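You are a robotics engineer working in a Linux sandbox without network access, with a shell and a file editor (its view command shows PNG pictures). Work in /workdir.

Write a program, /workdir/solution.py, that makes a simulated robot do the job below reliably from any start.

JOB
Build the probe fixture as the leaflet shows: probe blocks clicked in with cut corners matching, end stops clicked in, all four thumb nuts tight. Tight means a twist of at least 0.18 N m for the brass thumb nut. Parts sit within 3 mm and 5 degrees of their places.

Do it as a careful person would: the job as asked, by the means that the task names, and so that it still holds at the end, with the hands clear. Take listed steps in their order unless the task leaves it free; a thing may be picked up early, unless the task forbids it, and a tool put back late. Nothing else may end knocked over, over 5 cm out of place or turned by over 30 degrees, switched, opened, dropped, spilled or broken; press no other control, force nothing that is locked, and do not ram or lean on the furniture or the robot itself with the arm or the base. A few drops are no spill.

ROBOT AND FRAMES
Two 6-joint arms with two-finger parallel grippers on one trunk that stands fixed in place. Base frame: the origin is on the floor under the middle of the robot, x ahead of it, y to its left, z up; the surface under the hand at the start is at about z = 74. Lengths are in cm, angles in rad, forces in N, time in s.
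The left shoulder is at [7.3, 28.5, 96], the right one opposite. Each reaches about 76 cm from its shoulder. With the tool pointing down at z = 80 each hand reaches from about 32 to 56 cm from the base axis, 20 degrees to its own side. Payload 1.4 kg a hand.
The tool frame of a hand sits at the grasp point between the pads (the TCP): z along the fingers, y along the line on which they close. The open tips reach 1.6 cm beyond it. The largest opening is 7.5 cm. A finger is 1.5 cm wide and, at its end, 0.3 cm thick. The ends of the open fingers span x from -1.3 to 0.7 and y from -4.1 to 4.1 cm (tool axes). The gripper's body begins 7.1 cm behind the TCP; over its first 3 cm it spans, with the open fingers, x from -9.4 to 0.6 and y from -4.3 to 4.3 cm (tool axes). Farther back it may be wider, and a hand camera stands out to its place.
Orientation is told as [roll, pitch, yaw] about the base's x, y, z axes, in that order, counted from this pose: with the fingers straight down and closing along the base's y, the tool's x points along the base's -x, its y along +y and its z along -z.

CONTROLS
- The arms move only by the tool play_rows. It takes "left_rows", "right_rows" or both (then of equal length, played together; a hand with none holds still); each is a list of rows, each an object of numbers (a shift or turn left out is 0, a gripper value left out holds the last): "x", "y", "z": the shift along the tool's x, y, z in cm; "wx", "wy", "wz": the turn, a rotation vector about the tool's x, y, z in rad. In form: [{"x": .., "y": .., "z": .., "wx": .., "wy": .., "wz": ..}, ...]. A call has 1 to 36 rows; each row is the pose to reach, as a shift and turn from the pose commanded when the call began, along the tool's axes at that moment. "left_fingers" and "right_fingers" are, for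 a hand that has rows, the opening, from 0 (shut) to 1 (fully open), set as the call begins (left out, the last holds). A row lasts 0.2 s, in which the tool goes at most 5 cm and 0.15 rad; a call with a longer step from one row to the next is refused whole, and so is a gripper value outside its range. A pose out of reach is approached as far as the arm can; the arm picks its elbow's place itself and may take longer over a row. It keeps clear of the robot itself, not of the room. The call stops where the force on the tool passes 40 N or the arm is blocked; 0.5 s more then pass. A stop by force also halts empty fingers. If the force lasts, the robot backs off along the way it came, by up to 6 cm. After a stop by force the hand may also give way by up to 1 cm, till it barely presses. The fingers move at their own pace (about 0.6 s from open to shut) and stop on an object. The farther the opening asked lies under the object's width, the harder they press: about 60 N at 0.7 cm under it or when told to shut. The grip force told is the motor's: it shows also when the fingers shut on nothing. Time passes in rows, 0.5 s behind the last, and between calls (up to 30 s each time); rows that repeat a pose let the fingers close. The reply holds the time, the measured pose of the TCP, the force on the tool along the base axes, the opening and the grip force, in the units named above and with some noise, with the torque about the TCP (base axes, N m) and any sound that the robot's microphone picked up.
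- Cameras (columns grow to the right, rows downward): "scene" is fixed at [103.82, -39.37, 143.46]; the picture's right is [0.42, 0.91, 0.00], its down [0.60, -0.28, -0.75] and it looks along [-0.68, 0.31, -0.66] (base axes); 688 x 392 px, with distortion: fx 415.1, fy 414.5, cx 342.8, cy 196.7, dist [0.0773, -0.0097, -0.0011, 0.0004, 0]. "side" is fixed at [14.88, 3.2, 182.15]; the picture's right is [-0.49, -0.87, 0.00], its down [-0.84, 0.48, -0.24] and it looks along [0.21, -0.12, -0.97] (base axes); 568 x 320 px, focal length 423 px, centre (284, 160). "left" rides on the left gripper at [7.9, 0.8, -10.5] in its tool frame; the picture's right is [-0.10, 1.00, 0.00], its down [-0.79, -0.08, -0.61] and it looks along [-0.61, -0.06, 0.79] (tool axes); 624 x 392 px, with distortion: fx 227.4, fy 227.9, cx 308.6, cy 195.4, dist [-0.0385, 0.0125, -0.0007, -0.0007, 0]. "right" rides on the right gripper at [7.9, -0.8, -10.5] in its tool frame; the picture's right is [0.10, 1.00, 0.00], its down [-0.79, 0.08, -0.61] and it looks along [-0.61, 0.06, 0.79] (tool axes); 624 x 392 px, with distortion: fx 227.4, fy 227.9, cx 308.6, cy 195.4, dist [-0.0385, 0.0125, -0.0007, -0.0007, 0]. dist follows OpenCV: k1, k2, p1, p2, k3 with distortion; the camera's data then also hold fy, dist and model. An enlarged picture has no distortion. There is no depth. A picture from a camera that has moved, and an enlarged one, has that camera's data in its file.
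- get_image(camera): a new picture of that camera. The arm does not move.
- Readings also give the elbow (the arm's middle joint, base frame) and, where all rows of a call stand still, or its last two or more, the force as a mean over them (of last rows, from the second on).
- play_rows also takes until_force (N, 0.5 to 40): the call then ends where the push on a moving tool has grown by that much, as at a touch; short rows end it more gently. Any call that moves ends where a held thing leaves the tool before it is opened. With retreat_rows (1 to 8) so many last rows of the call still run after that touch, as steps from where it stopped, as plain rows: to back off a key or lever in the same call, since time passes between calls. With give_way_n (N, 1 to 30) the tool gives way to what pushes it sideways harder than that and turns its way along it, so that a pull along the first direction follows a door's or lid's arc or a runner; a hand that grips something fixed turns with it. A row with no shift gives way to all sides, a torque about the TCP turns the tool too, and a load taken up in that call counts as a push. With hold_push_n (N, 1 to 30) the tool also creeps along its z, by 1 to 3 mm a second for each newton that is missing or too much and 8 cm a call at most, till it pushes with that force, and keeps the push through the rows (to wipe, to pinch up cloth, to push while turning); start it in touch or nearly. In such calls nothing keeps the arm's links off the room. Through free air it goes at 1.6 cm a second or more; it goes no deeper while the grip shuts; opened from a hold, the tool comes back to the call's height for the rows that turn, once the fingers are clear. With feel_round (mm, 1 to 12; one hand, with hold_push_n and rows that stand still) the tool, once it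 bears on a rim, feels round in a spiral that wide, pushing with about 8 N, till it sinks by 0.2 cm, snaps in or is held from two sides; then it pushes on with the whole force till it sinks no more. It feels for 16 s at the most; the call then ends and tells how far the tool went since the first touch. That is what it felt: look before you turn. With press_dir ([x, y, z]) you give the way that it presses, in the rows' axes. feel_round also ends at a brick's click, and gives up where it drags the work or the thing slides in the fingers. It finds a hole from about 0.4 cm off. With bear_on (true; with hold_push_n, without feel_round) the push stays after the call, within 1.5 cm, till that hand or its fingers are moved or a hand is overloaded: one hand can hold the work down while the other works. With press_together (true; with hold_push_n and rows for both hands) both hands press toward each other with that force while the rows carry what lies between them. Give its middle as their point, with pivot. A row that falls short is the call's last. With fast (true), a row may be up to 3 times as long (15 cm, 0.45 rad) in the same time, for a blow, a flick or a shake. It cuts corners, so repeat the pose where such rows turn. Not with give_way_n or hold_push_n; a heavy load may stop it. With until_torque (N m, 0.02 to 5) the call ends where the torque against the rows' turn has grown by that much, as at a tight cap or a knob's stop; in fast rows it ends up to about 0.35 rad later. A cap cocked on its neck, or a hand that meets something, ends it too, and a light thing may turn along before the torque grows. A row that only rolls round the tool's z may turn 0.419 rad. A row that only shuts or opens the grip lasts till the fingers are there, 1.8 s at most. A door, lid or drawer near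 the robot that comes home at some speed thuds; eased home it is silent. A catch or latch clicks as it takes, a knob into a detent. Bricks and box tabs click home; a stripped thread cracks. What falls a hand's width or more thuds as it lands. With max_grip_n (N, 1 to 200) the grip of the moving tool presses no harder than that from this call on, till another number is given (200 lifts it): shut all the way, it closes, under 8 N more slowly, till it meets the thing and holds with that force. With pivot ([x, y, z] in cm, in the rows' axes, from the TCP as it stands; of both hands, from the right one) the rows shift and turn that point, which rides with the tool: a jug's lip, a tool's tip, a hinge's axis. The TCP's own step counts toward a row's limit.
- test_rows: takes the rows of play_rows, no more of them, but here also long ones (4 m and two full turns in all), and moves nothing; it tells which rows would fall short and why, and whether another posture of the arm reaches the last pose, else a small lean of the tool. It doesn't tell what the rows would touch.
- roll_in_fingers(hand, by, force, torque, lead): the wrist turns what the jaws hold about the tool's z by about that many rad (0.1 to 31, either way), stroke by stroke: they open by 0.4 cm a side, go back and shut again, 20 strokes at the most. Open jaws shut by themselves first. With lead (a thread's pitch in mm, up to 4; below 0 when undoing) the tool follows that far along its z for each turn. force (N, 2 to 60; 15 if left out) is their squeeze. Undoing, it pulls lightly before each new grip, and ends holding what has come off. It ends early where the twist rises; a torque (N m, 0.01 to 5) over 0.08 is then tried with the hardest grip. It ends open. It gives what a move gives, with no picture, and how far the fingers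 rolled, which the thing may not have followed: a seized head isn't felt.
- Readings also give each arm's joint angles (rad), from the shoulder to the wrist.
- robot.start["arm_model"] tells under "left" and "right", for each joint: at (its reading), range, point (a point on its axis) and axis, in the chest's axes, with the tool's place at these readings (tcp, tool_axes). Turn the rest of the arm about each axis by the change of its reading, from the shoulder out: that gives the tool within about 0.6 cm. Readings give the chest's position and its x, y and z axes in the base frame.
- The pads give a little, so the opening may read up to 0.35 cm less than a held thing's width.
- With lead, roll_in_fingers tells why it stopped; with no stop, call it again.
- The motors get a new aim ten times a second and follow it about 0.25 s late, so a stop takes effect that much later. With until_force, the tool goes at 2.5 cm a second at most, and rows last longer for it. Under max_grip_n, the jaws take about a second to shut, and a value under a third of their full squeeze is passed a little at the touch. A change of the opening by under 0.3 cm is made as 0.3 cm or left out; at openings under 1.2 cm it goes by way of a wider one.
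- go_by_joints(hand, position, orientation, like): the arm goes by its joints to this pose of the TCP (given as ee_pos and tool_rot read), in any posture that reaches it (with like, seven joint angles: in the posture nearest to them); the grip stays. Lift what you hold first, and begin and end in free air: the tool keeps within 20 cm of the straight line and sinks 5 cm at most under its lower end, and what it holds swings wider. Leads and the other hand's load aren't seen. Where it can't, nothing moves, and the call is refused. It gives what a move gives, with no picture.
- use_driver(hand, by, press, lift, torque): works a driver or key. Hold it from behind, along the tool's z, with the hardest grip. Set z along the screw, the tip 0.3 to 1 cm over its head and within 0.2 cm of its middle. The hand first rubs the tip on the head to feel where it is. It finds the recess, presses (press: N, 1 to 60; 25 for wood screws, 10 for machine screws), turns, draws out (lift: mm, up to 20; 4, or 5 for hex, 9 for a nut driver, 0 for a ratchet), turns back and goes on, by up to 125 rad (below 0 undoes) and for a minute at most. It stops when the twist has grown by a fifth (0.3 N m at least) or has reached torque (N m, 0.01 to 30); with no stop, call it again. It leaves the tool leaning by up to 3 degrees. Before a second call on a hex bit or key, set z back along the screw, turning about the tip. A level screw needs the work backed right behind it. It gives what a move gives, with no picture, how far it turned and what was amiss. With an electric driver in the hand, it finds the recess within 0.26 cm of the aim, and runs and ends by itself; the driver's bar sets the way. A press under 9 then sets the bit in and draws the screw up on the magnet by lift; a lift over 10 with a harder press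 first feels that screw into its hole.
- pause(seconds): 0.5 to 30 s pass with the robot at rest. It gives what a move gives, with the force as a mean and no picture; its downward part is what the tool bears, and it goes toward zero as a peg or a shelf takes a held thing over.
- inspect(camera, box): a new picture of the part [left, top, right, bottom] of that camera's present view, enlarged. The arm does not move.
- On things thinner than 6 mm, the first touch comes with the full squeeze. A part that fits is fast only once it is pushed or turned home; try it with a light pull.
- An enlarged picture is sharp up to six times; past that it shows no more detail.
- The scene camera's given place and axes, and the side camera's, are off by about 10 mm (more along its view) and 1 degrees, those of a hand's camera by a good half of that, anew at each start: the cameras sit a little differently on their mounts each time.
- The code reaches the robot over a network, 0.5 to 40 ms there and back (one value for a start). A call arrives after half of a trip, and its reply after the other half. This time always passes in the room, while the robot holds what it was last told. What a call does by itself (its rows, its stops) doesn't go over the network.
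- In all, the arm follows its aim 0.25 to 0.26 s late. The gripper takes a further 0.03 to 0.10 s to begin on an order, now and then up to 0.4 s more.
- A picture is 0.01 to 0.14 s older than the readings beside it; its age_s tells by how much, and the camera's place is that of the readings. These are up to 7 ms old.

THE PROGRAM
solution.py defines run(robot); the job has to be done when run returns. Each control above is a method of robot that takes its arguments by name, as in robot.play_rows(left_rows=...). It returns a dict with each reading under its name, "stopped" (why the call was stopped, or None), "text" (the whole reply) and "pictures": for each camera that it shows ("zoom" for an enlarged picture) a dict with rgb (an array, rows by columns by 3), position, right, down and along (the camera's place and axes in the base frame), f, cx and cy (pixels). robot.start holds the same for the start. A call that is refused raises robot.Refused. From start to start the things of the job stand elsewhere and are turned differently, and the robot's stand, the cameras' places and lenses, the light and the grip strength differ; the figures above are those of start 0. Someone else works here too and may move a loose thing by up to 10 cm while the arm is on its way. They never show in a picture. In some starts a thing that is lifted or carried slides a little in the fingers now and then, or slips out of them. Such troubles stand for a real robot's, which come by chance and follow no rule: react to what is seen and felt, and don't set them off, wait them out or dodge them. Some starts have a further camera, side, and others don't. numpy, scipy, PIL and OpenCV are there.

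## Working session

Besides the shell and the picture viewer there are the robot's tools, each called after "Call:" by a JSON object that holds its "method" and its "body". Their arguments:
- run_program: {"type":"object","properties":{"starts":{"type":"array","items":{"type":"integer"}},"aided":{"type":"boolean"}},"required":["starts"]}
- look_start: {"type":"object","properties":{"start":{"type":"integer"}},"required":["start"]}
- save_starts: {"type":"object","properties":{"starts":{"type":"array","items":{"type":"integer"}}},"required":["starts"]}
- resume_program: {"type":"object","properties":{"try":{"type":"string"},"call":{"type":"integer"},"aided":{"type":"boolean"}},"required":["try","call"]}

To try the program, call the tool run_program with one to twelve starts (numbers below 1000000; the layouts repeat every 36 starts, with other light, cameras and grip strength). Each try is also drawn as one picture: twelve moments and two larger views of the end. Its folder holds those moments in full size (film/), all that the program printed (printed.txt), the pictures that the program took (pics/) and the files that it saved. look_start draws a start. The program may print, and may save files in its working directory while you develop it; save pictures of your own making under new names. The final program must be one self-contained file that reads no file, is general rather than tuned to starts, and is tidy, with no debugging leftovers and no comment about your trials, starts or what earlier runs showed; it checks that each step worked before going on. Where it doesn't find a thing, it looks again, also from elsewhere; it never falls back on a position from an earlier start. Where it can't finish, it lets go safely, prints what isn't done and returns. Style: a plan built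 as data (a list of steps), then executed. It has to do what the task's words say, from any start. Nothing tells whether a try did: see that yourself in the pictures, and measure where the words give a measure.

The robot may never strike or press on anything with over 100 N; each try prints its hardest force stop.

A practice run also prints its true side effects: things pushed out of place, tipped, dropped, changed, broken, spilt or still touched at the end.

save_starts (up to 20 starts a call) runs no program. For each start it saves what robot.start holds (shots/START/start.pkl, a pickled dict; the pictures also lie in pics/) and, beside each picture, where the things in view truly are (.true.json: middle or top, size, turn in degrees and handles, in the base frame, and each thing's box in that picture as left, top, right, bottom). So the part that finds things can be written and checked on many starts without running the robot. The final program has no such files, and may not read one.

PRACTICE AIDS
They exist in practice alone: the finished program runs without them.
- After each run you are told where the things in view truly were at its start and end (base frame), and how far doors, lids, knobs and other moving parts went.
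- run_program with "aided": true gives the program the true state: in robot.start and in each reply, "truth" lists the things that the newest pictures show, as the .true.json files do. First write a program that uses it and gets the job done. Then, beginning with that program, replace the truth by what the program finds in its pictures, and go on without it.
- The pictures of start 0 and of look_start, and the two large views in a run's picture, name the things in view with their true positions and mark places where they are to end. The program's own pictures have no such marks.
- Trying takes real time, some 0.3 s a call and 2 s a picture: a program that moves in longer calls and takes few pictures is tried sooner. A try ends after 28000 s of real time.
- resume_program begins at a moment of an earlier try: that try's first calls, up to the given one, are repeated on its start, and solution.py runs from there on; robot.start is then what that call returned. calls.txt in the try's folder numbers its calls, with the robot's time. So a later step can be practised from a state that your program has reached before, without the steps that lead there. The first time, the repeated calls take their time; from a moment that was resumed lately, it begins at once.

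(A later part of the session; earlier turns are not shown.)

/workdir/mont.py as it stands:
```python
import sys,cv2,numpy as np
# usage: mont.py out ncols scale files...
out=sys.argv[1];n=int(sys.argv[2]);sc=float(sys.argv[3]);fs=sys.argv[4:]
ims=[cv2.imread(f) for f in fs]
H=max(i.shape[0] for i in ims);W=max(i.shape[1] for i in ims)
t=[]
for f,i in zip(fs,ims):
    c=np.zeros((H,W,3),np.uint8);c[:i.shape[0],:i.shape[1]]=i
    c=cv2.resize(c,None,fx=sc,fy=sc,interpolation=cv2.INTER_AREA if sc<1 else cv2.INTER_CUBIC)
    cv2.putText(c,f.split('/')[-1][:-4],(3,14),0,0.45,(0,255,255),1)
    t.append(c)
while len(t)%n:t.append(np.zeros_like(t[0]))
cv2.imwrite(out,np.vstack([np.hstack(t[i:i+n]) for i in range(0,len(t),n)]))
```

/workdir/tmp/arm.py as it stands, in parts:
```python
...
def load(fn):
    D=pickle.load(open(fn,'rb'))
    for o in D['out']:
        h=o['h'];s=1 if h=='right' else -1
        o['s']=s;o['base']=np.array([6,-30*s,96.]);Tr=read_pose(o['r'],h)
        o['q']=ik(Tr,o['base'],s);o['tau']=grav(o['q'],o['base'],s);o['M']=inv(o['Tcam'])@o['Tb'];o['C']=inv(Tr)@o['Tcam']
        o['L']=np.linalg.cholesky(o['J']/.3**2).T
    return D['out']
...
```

```bash
cd /workdir && rm -f tmp/a.png; python3 mont.py tmp/a.png 2 1.3 start0/pics/000_scene.png start0/pics/000_right.png start0/pics/000_left.png start0/pics/000_side.png; cat tmp/basefit.py; cat exp/calib.py; cat exp/geo.py; ls shots | tr '\n' ' '; ls shots/0 shots/0/*
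```

```text
for f in 'k0','k1','k2':exec(open(f'src/{f}.py').read())
import pickle,glob,sys
from scipy.optimize import least_squares
np.set_printoptions(precision=3,suppress=True,linewidth=170)
def gripmask(p):
    v=cv2.GaussianBlur(p.rgb,(0,0),1).max(2)
    m=(v<50).astype(np.uint8);m[:150]=0
    m=cv2.morphologyEx(m,cv2.MORPH_OPEN,np.ones((3,3)))
    return m
def fit(p,T,mask,geo=(16,23,0.5,3.3,4.9,.5),reaches=(30,20,12,6,3,2,2)):
    f=p.rgb.astype(np.float32);org=np.clip(f[...,0]-f[...,2]-12,0,None)
    org=cv2.GaussianBlur(np.clip(f[...,0]-f[...,2],-5,None),(0,0),.7)
    ch={'g':f[...,1]-f[...,0],'b':f[...,2]-f[...,0],'r':f[...,0]-f[...,1]}
    blue=cv2.GaussianBlur(f[...,2],(0,0),.5)
    for reach in reaches:
        P,D=outline(p,T,box(geo[0],geo[1],-geo[2],0))
        e,n,ok=find_edges(p,org if reach<8 else cv2.GaussianBlur(org,(0,0),2),T,P,D,reach,10 if reach<8 else 6);kind=np.zeros(len(P))
        if reach<5:
            for k,(a,b) in enumerate([(-1,-1),(-1,1),(1,1),(1,-1)]):
                P2,D2=outline(p,T,ring(.66,0.04,(a*geo[3],b*geo[4])),2)
                e2,n2,ok2=find_edges(p,blue,T,P2,D2,1.5,15)
                P,e,n,ok,kind=np.r_[P,P2],np.r_[e,e2],np.r_[n,n2],np.r_[ok,ok2],np.r_[kind,np.full(len(P2),k+1)]
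        ok&=sample(mask,e[None])[0]==0
        P,e,n,kind=P[ok],e[ok],n[ok],kind[ok]
        if len(P)<20:return None
        r=lambda x:np.r_[((p.project(apply(T@pose(rot(x[3:]),x[:3]),P))-e)*n).sum(1),x[:3]*.1,x[3:]*(30 if reach>8 else 1)]
        s=least_squares(r,np.zeros(6),loss='cauchy',f_scale=max(.3,reach/5))
        T=T@pose(rot(s.x[3:]),s.x[:3])
    res=r(s.x)[:-6]
    return T,P,e,n,kind,res,s.jac.T@s.jac
if __name__=='__main__':
  for fn in sorted(glob.glob('runs/007_*/calib.pkl')):
    D=pickle.load(open(fn,'rb'));out=[]
    masks={}
    for h in 'left','right':
        st=np.array([d['pic']['rgb'].max(2) for d in D['data'] if d['h']==h])
        masks[h]=cv2.dilate((np.percentile(st,75,axis=0)<85).astype(np.uint8),np.ones((9,9)))
    T0=pose(None,[*D['B'][:2],75.4])
    for it in range(2):
      out=[]
      for i,d in enumerate(D['data']):
        p=Picture(d['pic']);r=fit(p,T0,masks[d['h']])
        if r is None:continue
        T,P,e,n,kind,res,J=r
        inl=(np.abs(res)<.7)
        if inl[kind==0].mean()>.75 and sum(inl[kind==k].sum()>5 for k in (1,2,3,4))>=2:
            out.append(dict(i=i,h=d['h'],r=d['r'],Tcam=p.T,Tb=T,J=J,P=P[inl],e=e[inl],n=n[inl],kind=kind[inl],rms=res[inl].std(),q0=d['q0'],K={k:v for k,v in d['pic'].items() if k!='rgb'}))
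      T0=pose(None,np.median([o['Tb'][:3,3] for o in out],0))
    print(fn,len(out),np.median([o['rms'] for o in out]),T0[:3,3])
    pickle.dump(dict(out=out,start={k:v for k,v in D['start'].items() if k!='pictures'}),open('tmp/fit_'+fn.split('/')[1]+'.pkl','wb'))
import pickle,time
class Hand:
    def __init__(s,robot,h):
        s.robot=robot;s.h=h;s.s=1 if h=='right' else -1
        st=robot.start
        s.base=np.array(st['chest position'])+np.array([6,-30*s.s,0.])
        s.cmd=read_pose(st,h);s.r=st
        s.C=inv(s.cmd)@cam_pose(st['pictures'][h])
    def goto(s,T,**kw):
        q0=ik(s.cmd,s.base,s.s);q1=ik(T,s.base,s.s)
        n=1
        while True:
            P=[fk(q0+(q1-q0)*(i/n),s.base,s.s)[0] for i in range(n+1)]
            D=[inv(a)@b for a,b in zip(P,P[1:])]
            if max(np.linalg.norm(d[:3,3]) for d in D)<4.6 and max(np.linalg.norm(rotvec(d[:3,:3])) for d in D)<0.14:break
            n+=1
        s.play(P[1:],**kw)
    def play(s,P,**kw):
        while P:
            rows=[]
            for T in P[:36]:
                d=inv(s.cmd)@T
                rows.append(dict(zip(['x','y','z','wx','wy','wz'],map(float,[*d[:3,3],*rotvec(d[:3,:3])]))))
            s.r=s.robot.play_rows(**{s.h+'_rows':rows},**kw)
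            s.cmd=P[:36][-1];P=P[36:]
            if s.r['stopped']:print('STOP',s.r['stopped'])
def undist(p,uv):
    K=np.array([[p['f'],0,p['cx']],[0,p.get('fy',p['f']),p['cy']],[0,0,1]])
    n=cv2.undistortPoints(np.array(uv,float).reshape(-1,1,2),K,np.array(p.get('dist',np.zeros(5)),float)).reshape(-1,2)
    return np.c_[n,np.ones(len(n))]
def find_base(p):
    hsv=cv2.cvtColor(p['rgb'],cv2.COLOR_RGB2HSV)
    m=((hsv[...,0]>6)&(hsv[...,0]<18)&(hsv[...,1]>120)&(hsv[...,2]>90)).astype(np.uint8)
    n,l,st,c=cv2.connectedComponentsWithStats(m)
    T=cam_pose(p);best=None
    for i in range(1,n):
        d=undist(p,[c[i]])[0]@T[:3,:3].T
        X=T[:3,3]+d*(75.3-T[2,3])/d[2]
        if 25<X[0]<65 and -20<X[1]<25 and (best is None or st[i,4]>best[0]):best=(st[i,4],X)
    return best[1]
def run(robot):
    B=find_base(robot.start['pictures']['scene']);print(B)
    H={h:Hand(robot,h) for h in ['left','right']}
    park={'left':pose(DOWN,[28,40,100]),'right':pose(DOWN,[28,-40,100])}
    H['left'].goto(park['left'])
    rng=np.random.default_rng(1)
    data=[]
    for h,N in [('right',40),('left',24)]:
        a=H[h];L=[]
        while len(L)<N:
            th=rng.uniform(-1.7,1.7);tilt=rng.normal(0,0.35,2)
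            R=rot([tilt[0],tilt[1],0])@rot_z(th)@DOWN
            dist=rng.uniform(20,36)
            d=unit([rng.uniform(-.6,.6),rng.uniform(-.5,-.2),1])*dist
            p=B-R@apply(a.C,d)
            T=pose(R,p);q=ik(T,a.base,a.s)
            if margin(q)<0.12 or p[2]<84 or p[0]>B[0]+6 or p[0]<20 or p[1]*a.s>22:continue
            if apply(T,[[-9.4,4,-7],[-9.4,-4,-7],[12,0,-10]])[:,2].min()<86 or apply(T,[[-9.4,4,-7],[-9.4,-4,-7],[12,0,-10],[-4,0,-24]])[:,0].max()>B[0]+14:continue
            L.append((q,T))
        while L:
            q0=ik(a.cmd,a.base,a.s)
            i=min(range(len(L)),key=lambda i:np.abs(L[i][0]-q0).max())
            q,T=L.pop(i)
            a.goto(T)
            p=robot.get_image(camera=h)['pictures'][h]
            data.append(dict(h=h,r={k:v for k,v in a.r.items() if k!='pictures'},cmd=T,pic=p,q0=q0))
        a.goto(park[h])
    pickle.dump(dict(start=robot.start,data=data,B=B),open('calib.pkl','wb'))
def lookpose(a,X,az,el,dist,rng,xmax):
    best=None
    for i in range(6000):
        th=rng.uniform(-2.2,2.2);tilt=rng.normal(0,0.5,2)
        R=rot([tilt[0],tilt[1],0])@rot_z(th)@DOWN
        d=unit([rng.uniform(-.5,.5),rng.uniform(-.55,-.12),1])*dist
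        T=pose(R,X-R@apply(a.C,d));q=ik(T,a.base,a.s)
        if margin(q)<0.1:continue
        pts=apply(T,[[0,4,1.6],[0,-4,1.6],[-9.4,4,-7],[-9.4,-4,-7],[11,0,-10],[-4,0,-20]])
        if pts[:,2].min()<80.5 or pts[:,0].max()>xmax or pts[:,0].min()<17:continue
        v=unit(apply(T,a.C[:3,3])-X)
        c=-v@np.array([math.cos(az)*math.cos(el),math.sin(az)*math.cos(el),math.sin(el)])
        if best is None or c<best[0]:best=(c,T)
    return best[1]
def run(robot):
    B=find_base(robot.start['pictures']['scene'])
    H={h:Hand(robot,h) for h in ['left','right']}
    H['left'].goto(pose(DOWN,[28,40,100]))
    rng=np.random.default_rng(1);data=[]
    tr=robot.start['truth'];tr=tr['things'] if isinstance(tr,dict) else tr
    def P(n,k=0):return np.array(sorted([t['centre'] for t in tr if n in t['name']],key=lambda c:np.hypot(c[0]-38,c[1]+25))[k])
    jobs=[('right',P('yellow'),2.6,[(3.14,1.4),(3.14,.6),(-1.57,.6),(1.57,.7),(0,.8)],16),('right',P('green'),2.6,[(3.14,1.4),(3.14,.6),(-1.57,.7),(1.57,.7)],16),
      ('right',P('spring'),2,[(3.14,1.4),(2,.6)],16),('right',P('nut'),2,[(3.14,1.2),(-1.5,.5)],16),('right',P('stop'),2,[(3.14,1.2),(2,.6),(-1.6,.6)],16),
      ('left',P('plate'),9,[(3.14,1.5),(3.14,.7),(1.57,.8)],24)]
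    for h,X,rad,views,dist in jobs:
        a=H[h]
        for az,el in views:
            T=lookpose(a,X,az,el,dist,rng,B[0]+14)
            up=pose(None,[0,0,6]);
            if margin(ik(up@a.cmd,a.base,a.s))>0 and margin(ik(up@T,a.base,a.s))>0: a.goto(up@a.cmd);a.goto(up@T)
            a.goto(T)
            p=robot.get_image(camera=h)['pictures'][h]
            c=Picture(p).project(X);w=227*rad/dist*1.25
            z=robot.inspect(camera=h,box=[max(0,c[0]-w*1.3),max(0,c[1]-w),min(624,c[0]+w*1.3),c[1]+w])['pictures']['zoom']
            data.append(dict(h=h,r={k:v for k,v in a.r.items() if k!='pictures'},pic=p,zoom=z,X=X))
    pickle.dump(dict(start=robot.start,data=data,B=B),open('calib.pkl','wb'))
0 1 10 1000 1001 11 12 123456 13 14 15 16 17 18 19 2 20 21 22 23 24 25 26 27 28 29 3 30 31 32 33 34 35 38 39 4 43 46 5 5002 52 58 6 62 7 77777 8 9 shots/0/start.pkl

shots/0:
pics
start.pkl

shots/0/pics:
000_left.json
000_left.png
000_left.true.json
000_right.json
000_right.png
000_right.true.json
000_scene.json
000_scene.png
000_scene.true.json
000_side.json
000_side.png
000_side.true.json
```

View /workdir/tmp/a.png

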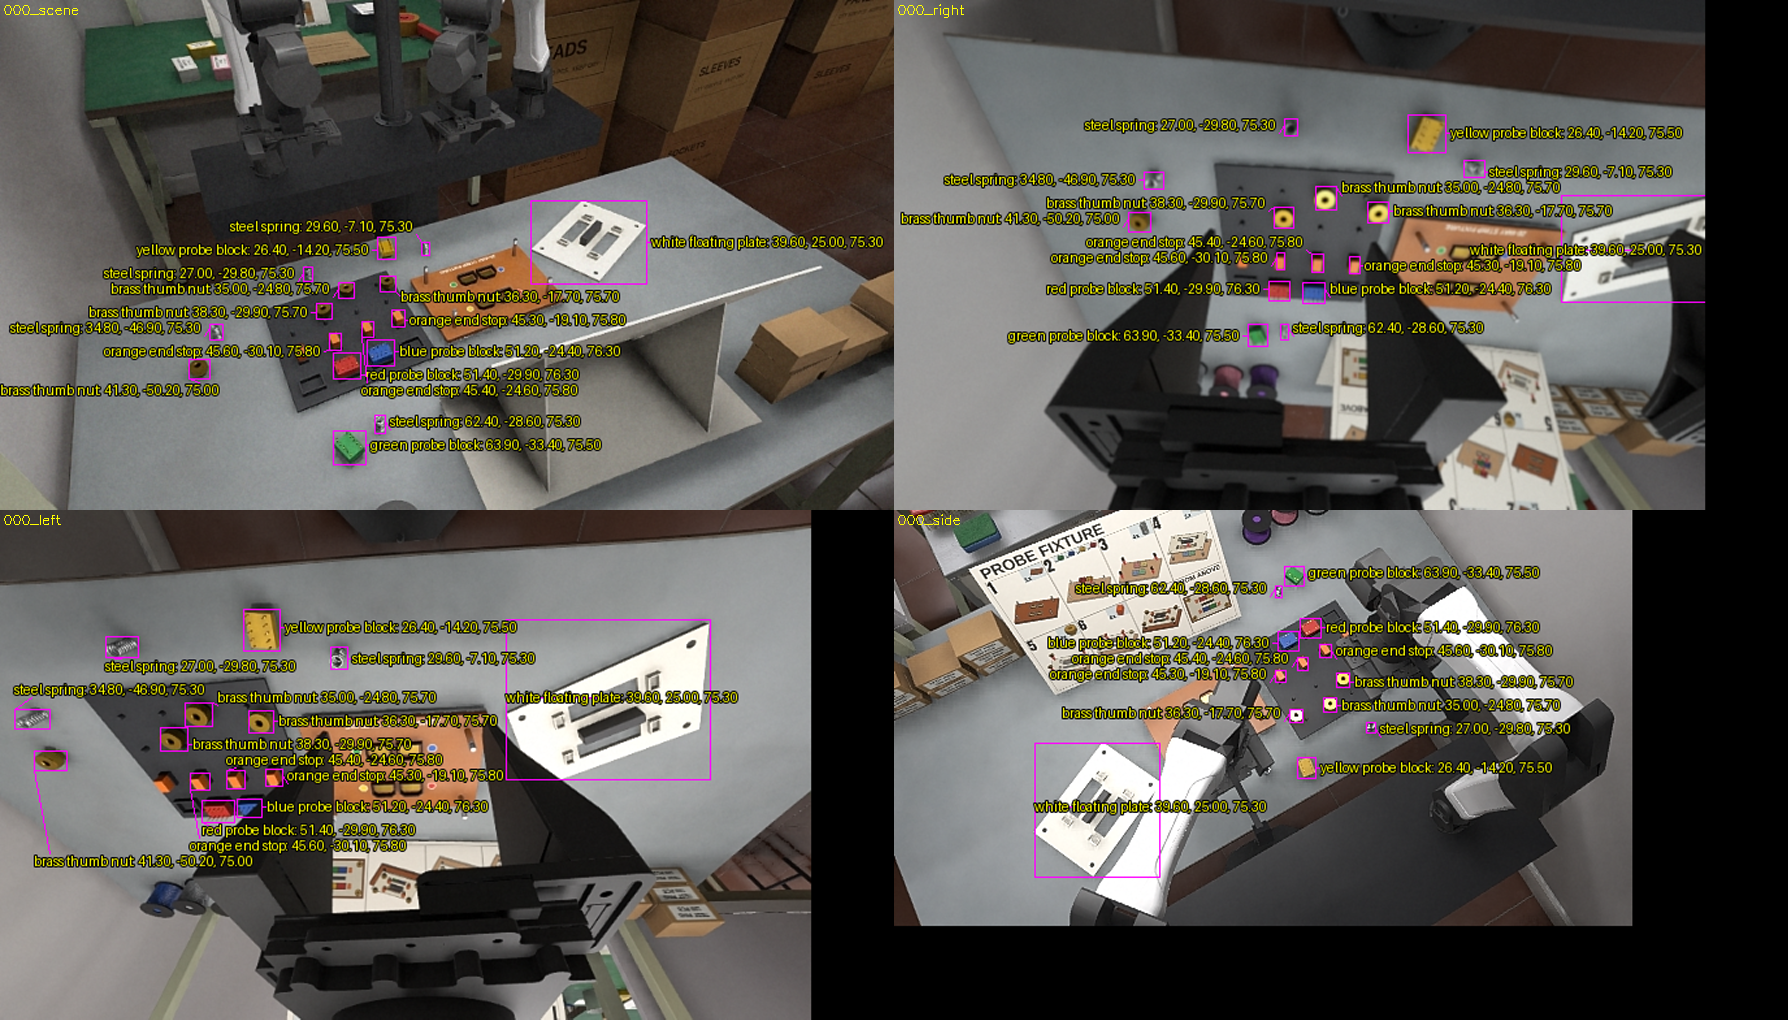

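```bash
cd /workdir && cat shots/0/pics/000_scene.true.json | head -c 900; echo; OMP_NUM_THREADS=1 python3 - <<'E'
import json,glob,pickle,numpy as np
np.set_printoptions(precision=2,suppress=True,linewidth=200)
z=[]
for s in list(range(0,36,3))+[38,1000,77777]:
    t=json.load(open(f'shots/{s}/pics/000_scene.true.json'));t=t['things'] if isinstance(t,dict) else t
    st=pickle.load(open(f'shots/{s}/start.pkl','rb'))
    print(s,[x['centre'] for x in t if 'plate' in x['name']],st['chest position'],st['left_ee_pos'],st['right_ee_pos'],list(st['pictures']))
L=pickle.load(open('runs/011_start21/log.pkl','rb'))
for n,c,q0,q in L:
    if n==0:print(np.sign(c-q0).astype(int),np.degrees(c-q),np.degrees(q).round())
E
cat exp/grip.py | head -50
```

```text
{"time_s": 0.0, "things": [{"name": "white floating plate", "centre": [39.6, 25.0, 75.3], "size": [21.4, 14.6, 2.6], "yaw": -63.0, "tilt": 0, "foot_top_z": [74.0, 76.6], "box": [408, 154, 497, 218]}, {"name": "steel spring", "centre": [62.4, -28.6, 75.3], "size": [1.4, 1.4, 2.6], "yaw": -47.0, "tilt": 0, "foot_top_z": [74.0, 76.6], "box": [288, 319, 296, 333]}, {"name": "steel spring", "centre": [34.8, -46.9, 75.3], "size": [1.4, 1.4, 2.6], "yaw": -90.0, "tilt": 0, "foot_top_z": [74.0, 76.6], "box": [161, 249, 171, 261]}, {"name": "steel spring", "centre": [27.0, -29.8, 75.3], "size": [1.4, 1.4, 2.6], "yaw": -58.0, "tilt": 0, "foot_top_z": [74.0, 76.6], "box": [233, 205, 240, 216]}, {"name": "steel spring", "centre": [29.6, -7.1, 75.3], "size": [1.4, 1.4, 2.6], "yaw": 8.0, "tilt": 0, "foot_top_z": [74.0, 76.6], "box": [324, 186, 330, 196]}, {"name": "red probe block", "centre": [51.4, -2
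0 [[39.6, 25.0, 75.3]] [0.01, 0.0, 96.0] [27.33, 0.55, 96.14] [27.31, -28.48, 100.52] ['scene', 'right', 'left', 'side']
3 [[41.0, 41.5, 75.3]] [0.0, 0.0, 96.0] [28.69, 17.3, 99.35] [31.2, -11.74, 98.46] ['scene', 'right', 'left', 'side']
6 [[38.3, 27.0, 75.3]] [-0.0, 0.02, 96.0] [27.17, 3.94, 96.12] [31.6, -23.69, 96.05] ['scene', 'right', 'left', 'side']
9 [[54.7, 27.9, 75.3]] [0.01, 0.01, 95.99] [27.15, 3.53, 96.17] [20.76, -52.04, 96.04] ['scene', 'right', 'left', 'side']
12 [[47.0, 27.4, 75.3]] [-0.01, -0.0, 96.0] [27.2, 3.6, 98.73] [20.95, -51.6, 95.99] ['scene', 'right', 'left', 'side']
15 [[42.0, 44.5, 75.3]] [0.01, 0.01, 96.01] [31.59, 23.82, 95.97] [29.86, -40.52, 95.78] ['scene', 'right', 'left', 'side']
18 [[32.5, 40.2, 75.3]] [0.01, -0.03, 95.99] [35.07, 17.89, 95.94] [28.45, -42.68, 95.79] ['scene', 'right', 'left', 'side']
21 [[37.6, 28.2, 75.3]] [0.01, 0.01, 95.99] [26.87, 4.7, 96.14] [33.13, -31.73, 96.05] ['scene', 'right', 'left', 'side']
24 [[41.6, 37.1, 75.3]] [0.0, -0.0, 96.0] [32.26, 8.3, 96.12] [23.8, -48.95, 95.96] ['scene', 'right', 'left', 'side']
27 [[38.8, 25.6, 75.3]] [0.01, 0.0, 95.99] [26.62, 6.06, 96.12] [29.8, -25.82, 96.09] ['scene', 'right', 'left', 'side']
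30 [[41.5, 34.9, 75.3]] [-0.0, -0.0, 96.0] [27.31, 1.98, 96.15] [21.14, -51.36, 96.04] ['scene', 'right', 'left', 'side']
33 [[38.4, 40.0, 75.3]] [-0.0, -0.02, 95.99] [29.64, 15.42, 98.36] [31.94, -10.09, 96.06] ['scene', 'right', 'left', 'side']
38 [[44.3, 39.1, 75.3]] [0.0, 0.01, 96.0] [30.98, 12.5, 96.09] [25.39, -47.33, 95.97] ['scene', 'right', 'left', 'side']
1000 [[41.9, 46.3, 75.3]] [-0.01, -0.01, 96.02] [35.32, 17.75, 95.93] [28.15, -43.17, 95.67] ['scene', 'right', 'left', 'side']
77777 [[46.2, 36.6, 75.3]] [-0.01, -0.0, 95.99] [31.45, 10.98, 96.09] [25.06, -47.78, 100.87] ['scene', 'right', 'left', 'side']
[ 1  1  1 -1 -1 -1] [-0.01  0.11  0.3  -0.21 -0.43 -0.45] [  3.  11. 116.  45.  86. -31.]
[ 1  1 -1 -1  1  1] [-0.01 -0.04 -0.03 -0.34  0.18  0.35] [ 24.  20. 107.  28.  97.  14.]
[ 1 -1  1  1  1  1] [ 0.38 -0.35  0.08  0.35  0.28  0.36] [ 28.  10. 123.  34. 117.  64.]
[ 1  1 -1  1 -1  1] [ 0.28  0.54 -0.52  0.29 -0.03  0.18] [ 43.  44.  73.  53. 116.  70.]
[-1 -1  1 -1 -1 -1] [-0.49 -0.7   0.2   0.19 -0.42 -0.32] [ 14.  12. 116.  36. 110.  50.]
[ 1  1 -1 -1 -1 -1] [ 0.14  0.41 -0.22  0.18 -0.22 -0.42] [ 31.  21. 113.  24.  72. -38.]
[ 1  1 -1  1  1  1] [ 0.26  0.16 -0.12  0.15  0.31  0.51] [36. 30. 90. 53. 91. 14.]
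[ 1  1  1 -1  1  1] [ 0.36  0.15  0.12 -0.16  0.47  0.5 ] [ 40.  33.  91.  46. 110.  62.]
def run(robot):
    H={h:Hand(robot,h) for h in ['left','right']}
    H['left'].goto(pose(DOWN,[28,45,100]))
    a=H['right'];rng=np.random.default_rng(0);S=Picture(robot.start['pictures']['scene']);data=[]
    for ax,op in [([0,1,0],1),([0,-1,0],1),([-1,0,0],1),([0,0,1],1),([1,0,0],1),([0,0,1],0),([-1,0,0],0)]:
        best=None
        for i in range(30000):
            q=rng.uniform(LIM[:,0]+.1,LIM[:,1]-.1);q[0]=rng.uniform(-.2,1)
            T=fk(q,a.base,1)[0];p=T[:3,3]
            if not(25<p[0]<50 and -30<p[1]<15 and 92<p[2]<112):continue
            uv=S.project(apply(T,[[0,0,0],[-4,0,-14],[9,0,-11]]))
            if uv[:,1].min()<25 or uv[:,0].min()<40 or uv[:,0].max()>640 or apply(T,[[-4,0,-20],[9,0,-11]])[:,2].min()<90:continue
            c=-unit(S.T[:3,3]-p)@T[:3,:3]@ax
            if best is None or c<best[0]:best=(c,T)
        print(ax,best[0])
        a.goto(best[1],right_fingers=op);robot.pause(seconds=.5)
        c=S.project(apply(best[1],[0,0,-7]))
        z=robot.inspect(camera='scene',box=[max(0,c[0]-130),max(0,c[1]-90),min(688,c[0]+130),c[1]+90])['pictures']['zoom']
        c=S.project(apply(best[1],[-1,0,-2]))
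        z2=robot.inspect(camera='scene',box=[max(0,c[0]-60),max(0,c[1]-35),min(688,c[0]+60),c[1]+35])['pictures']['zoom']
        data.append(dict(r={k:v for k,v in a.r.items() if k!='pictures'},zoom=z,z2=z2,ax=ax))
    pickle.dump(dict(data=data),open('calib.pkl','wb'))
```

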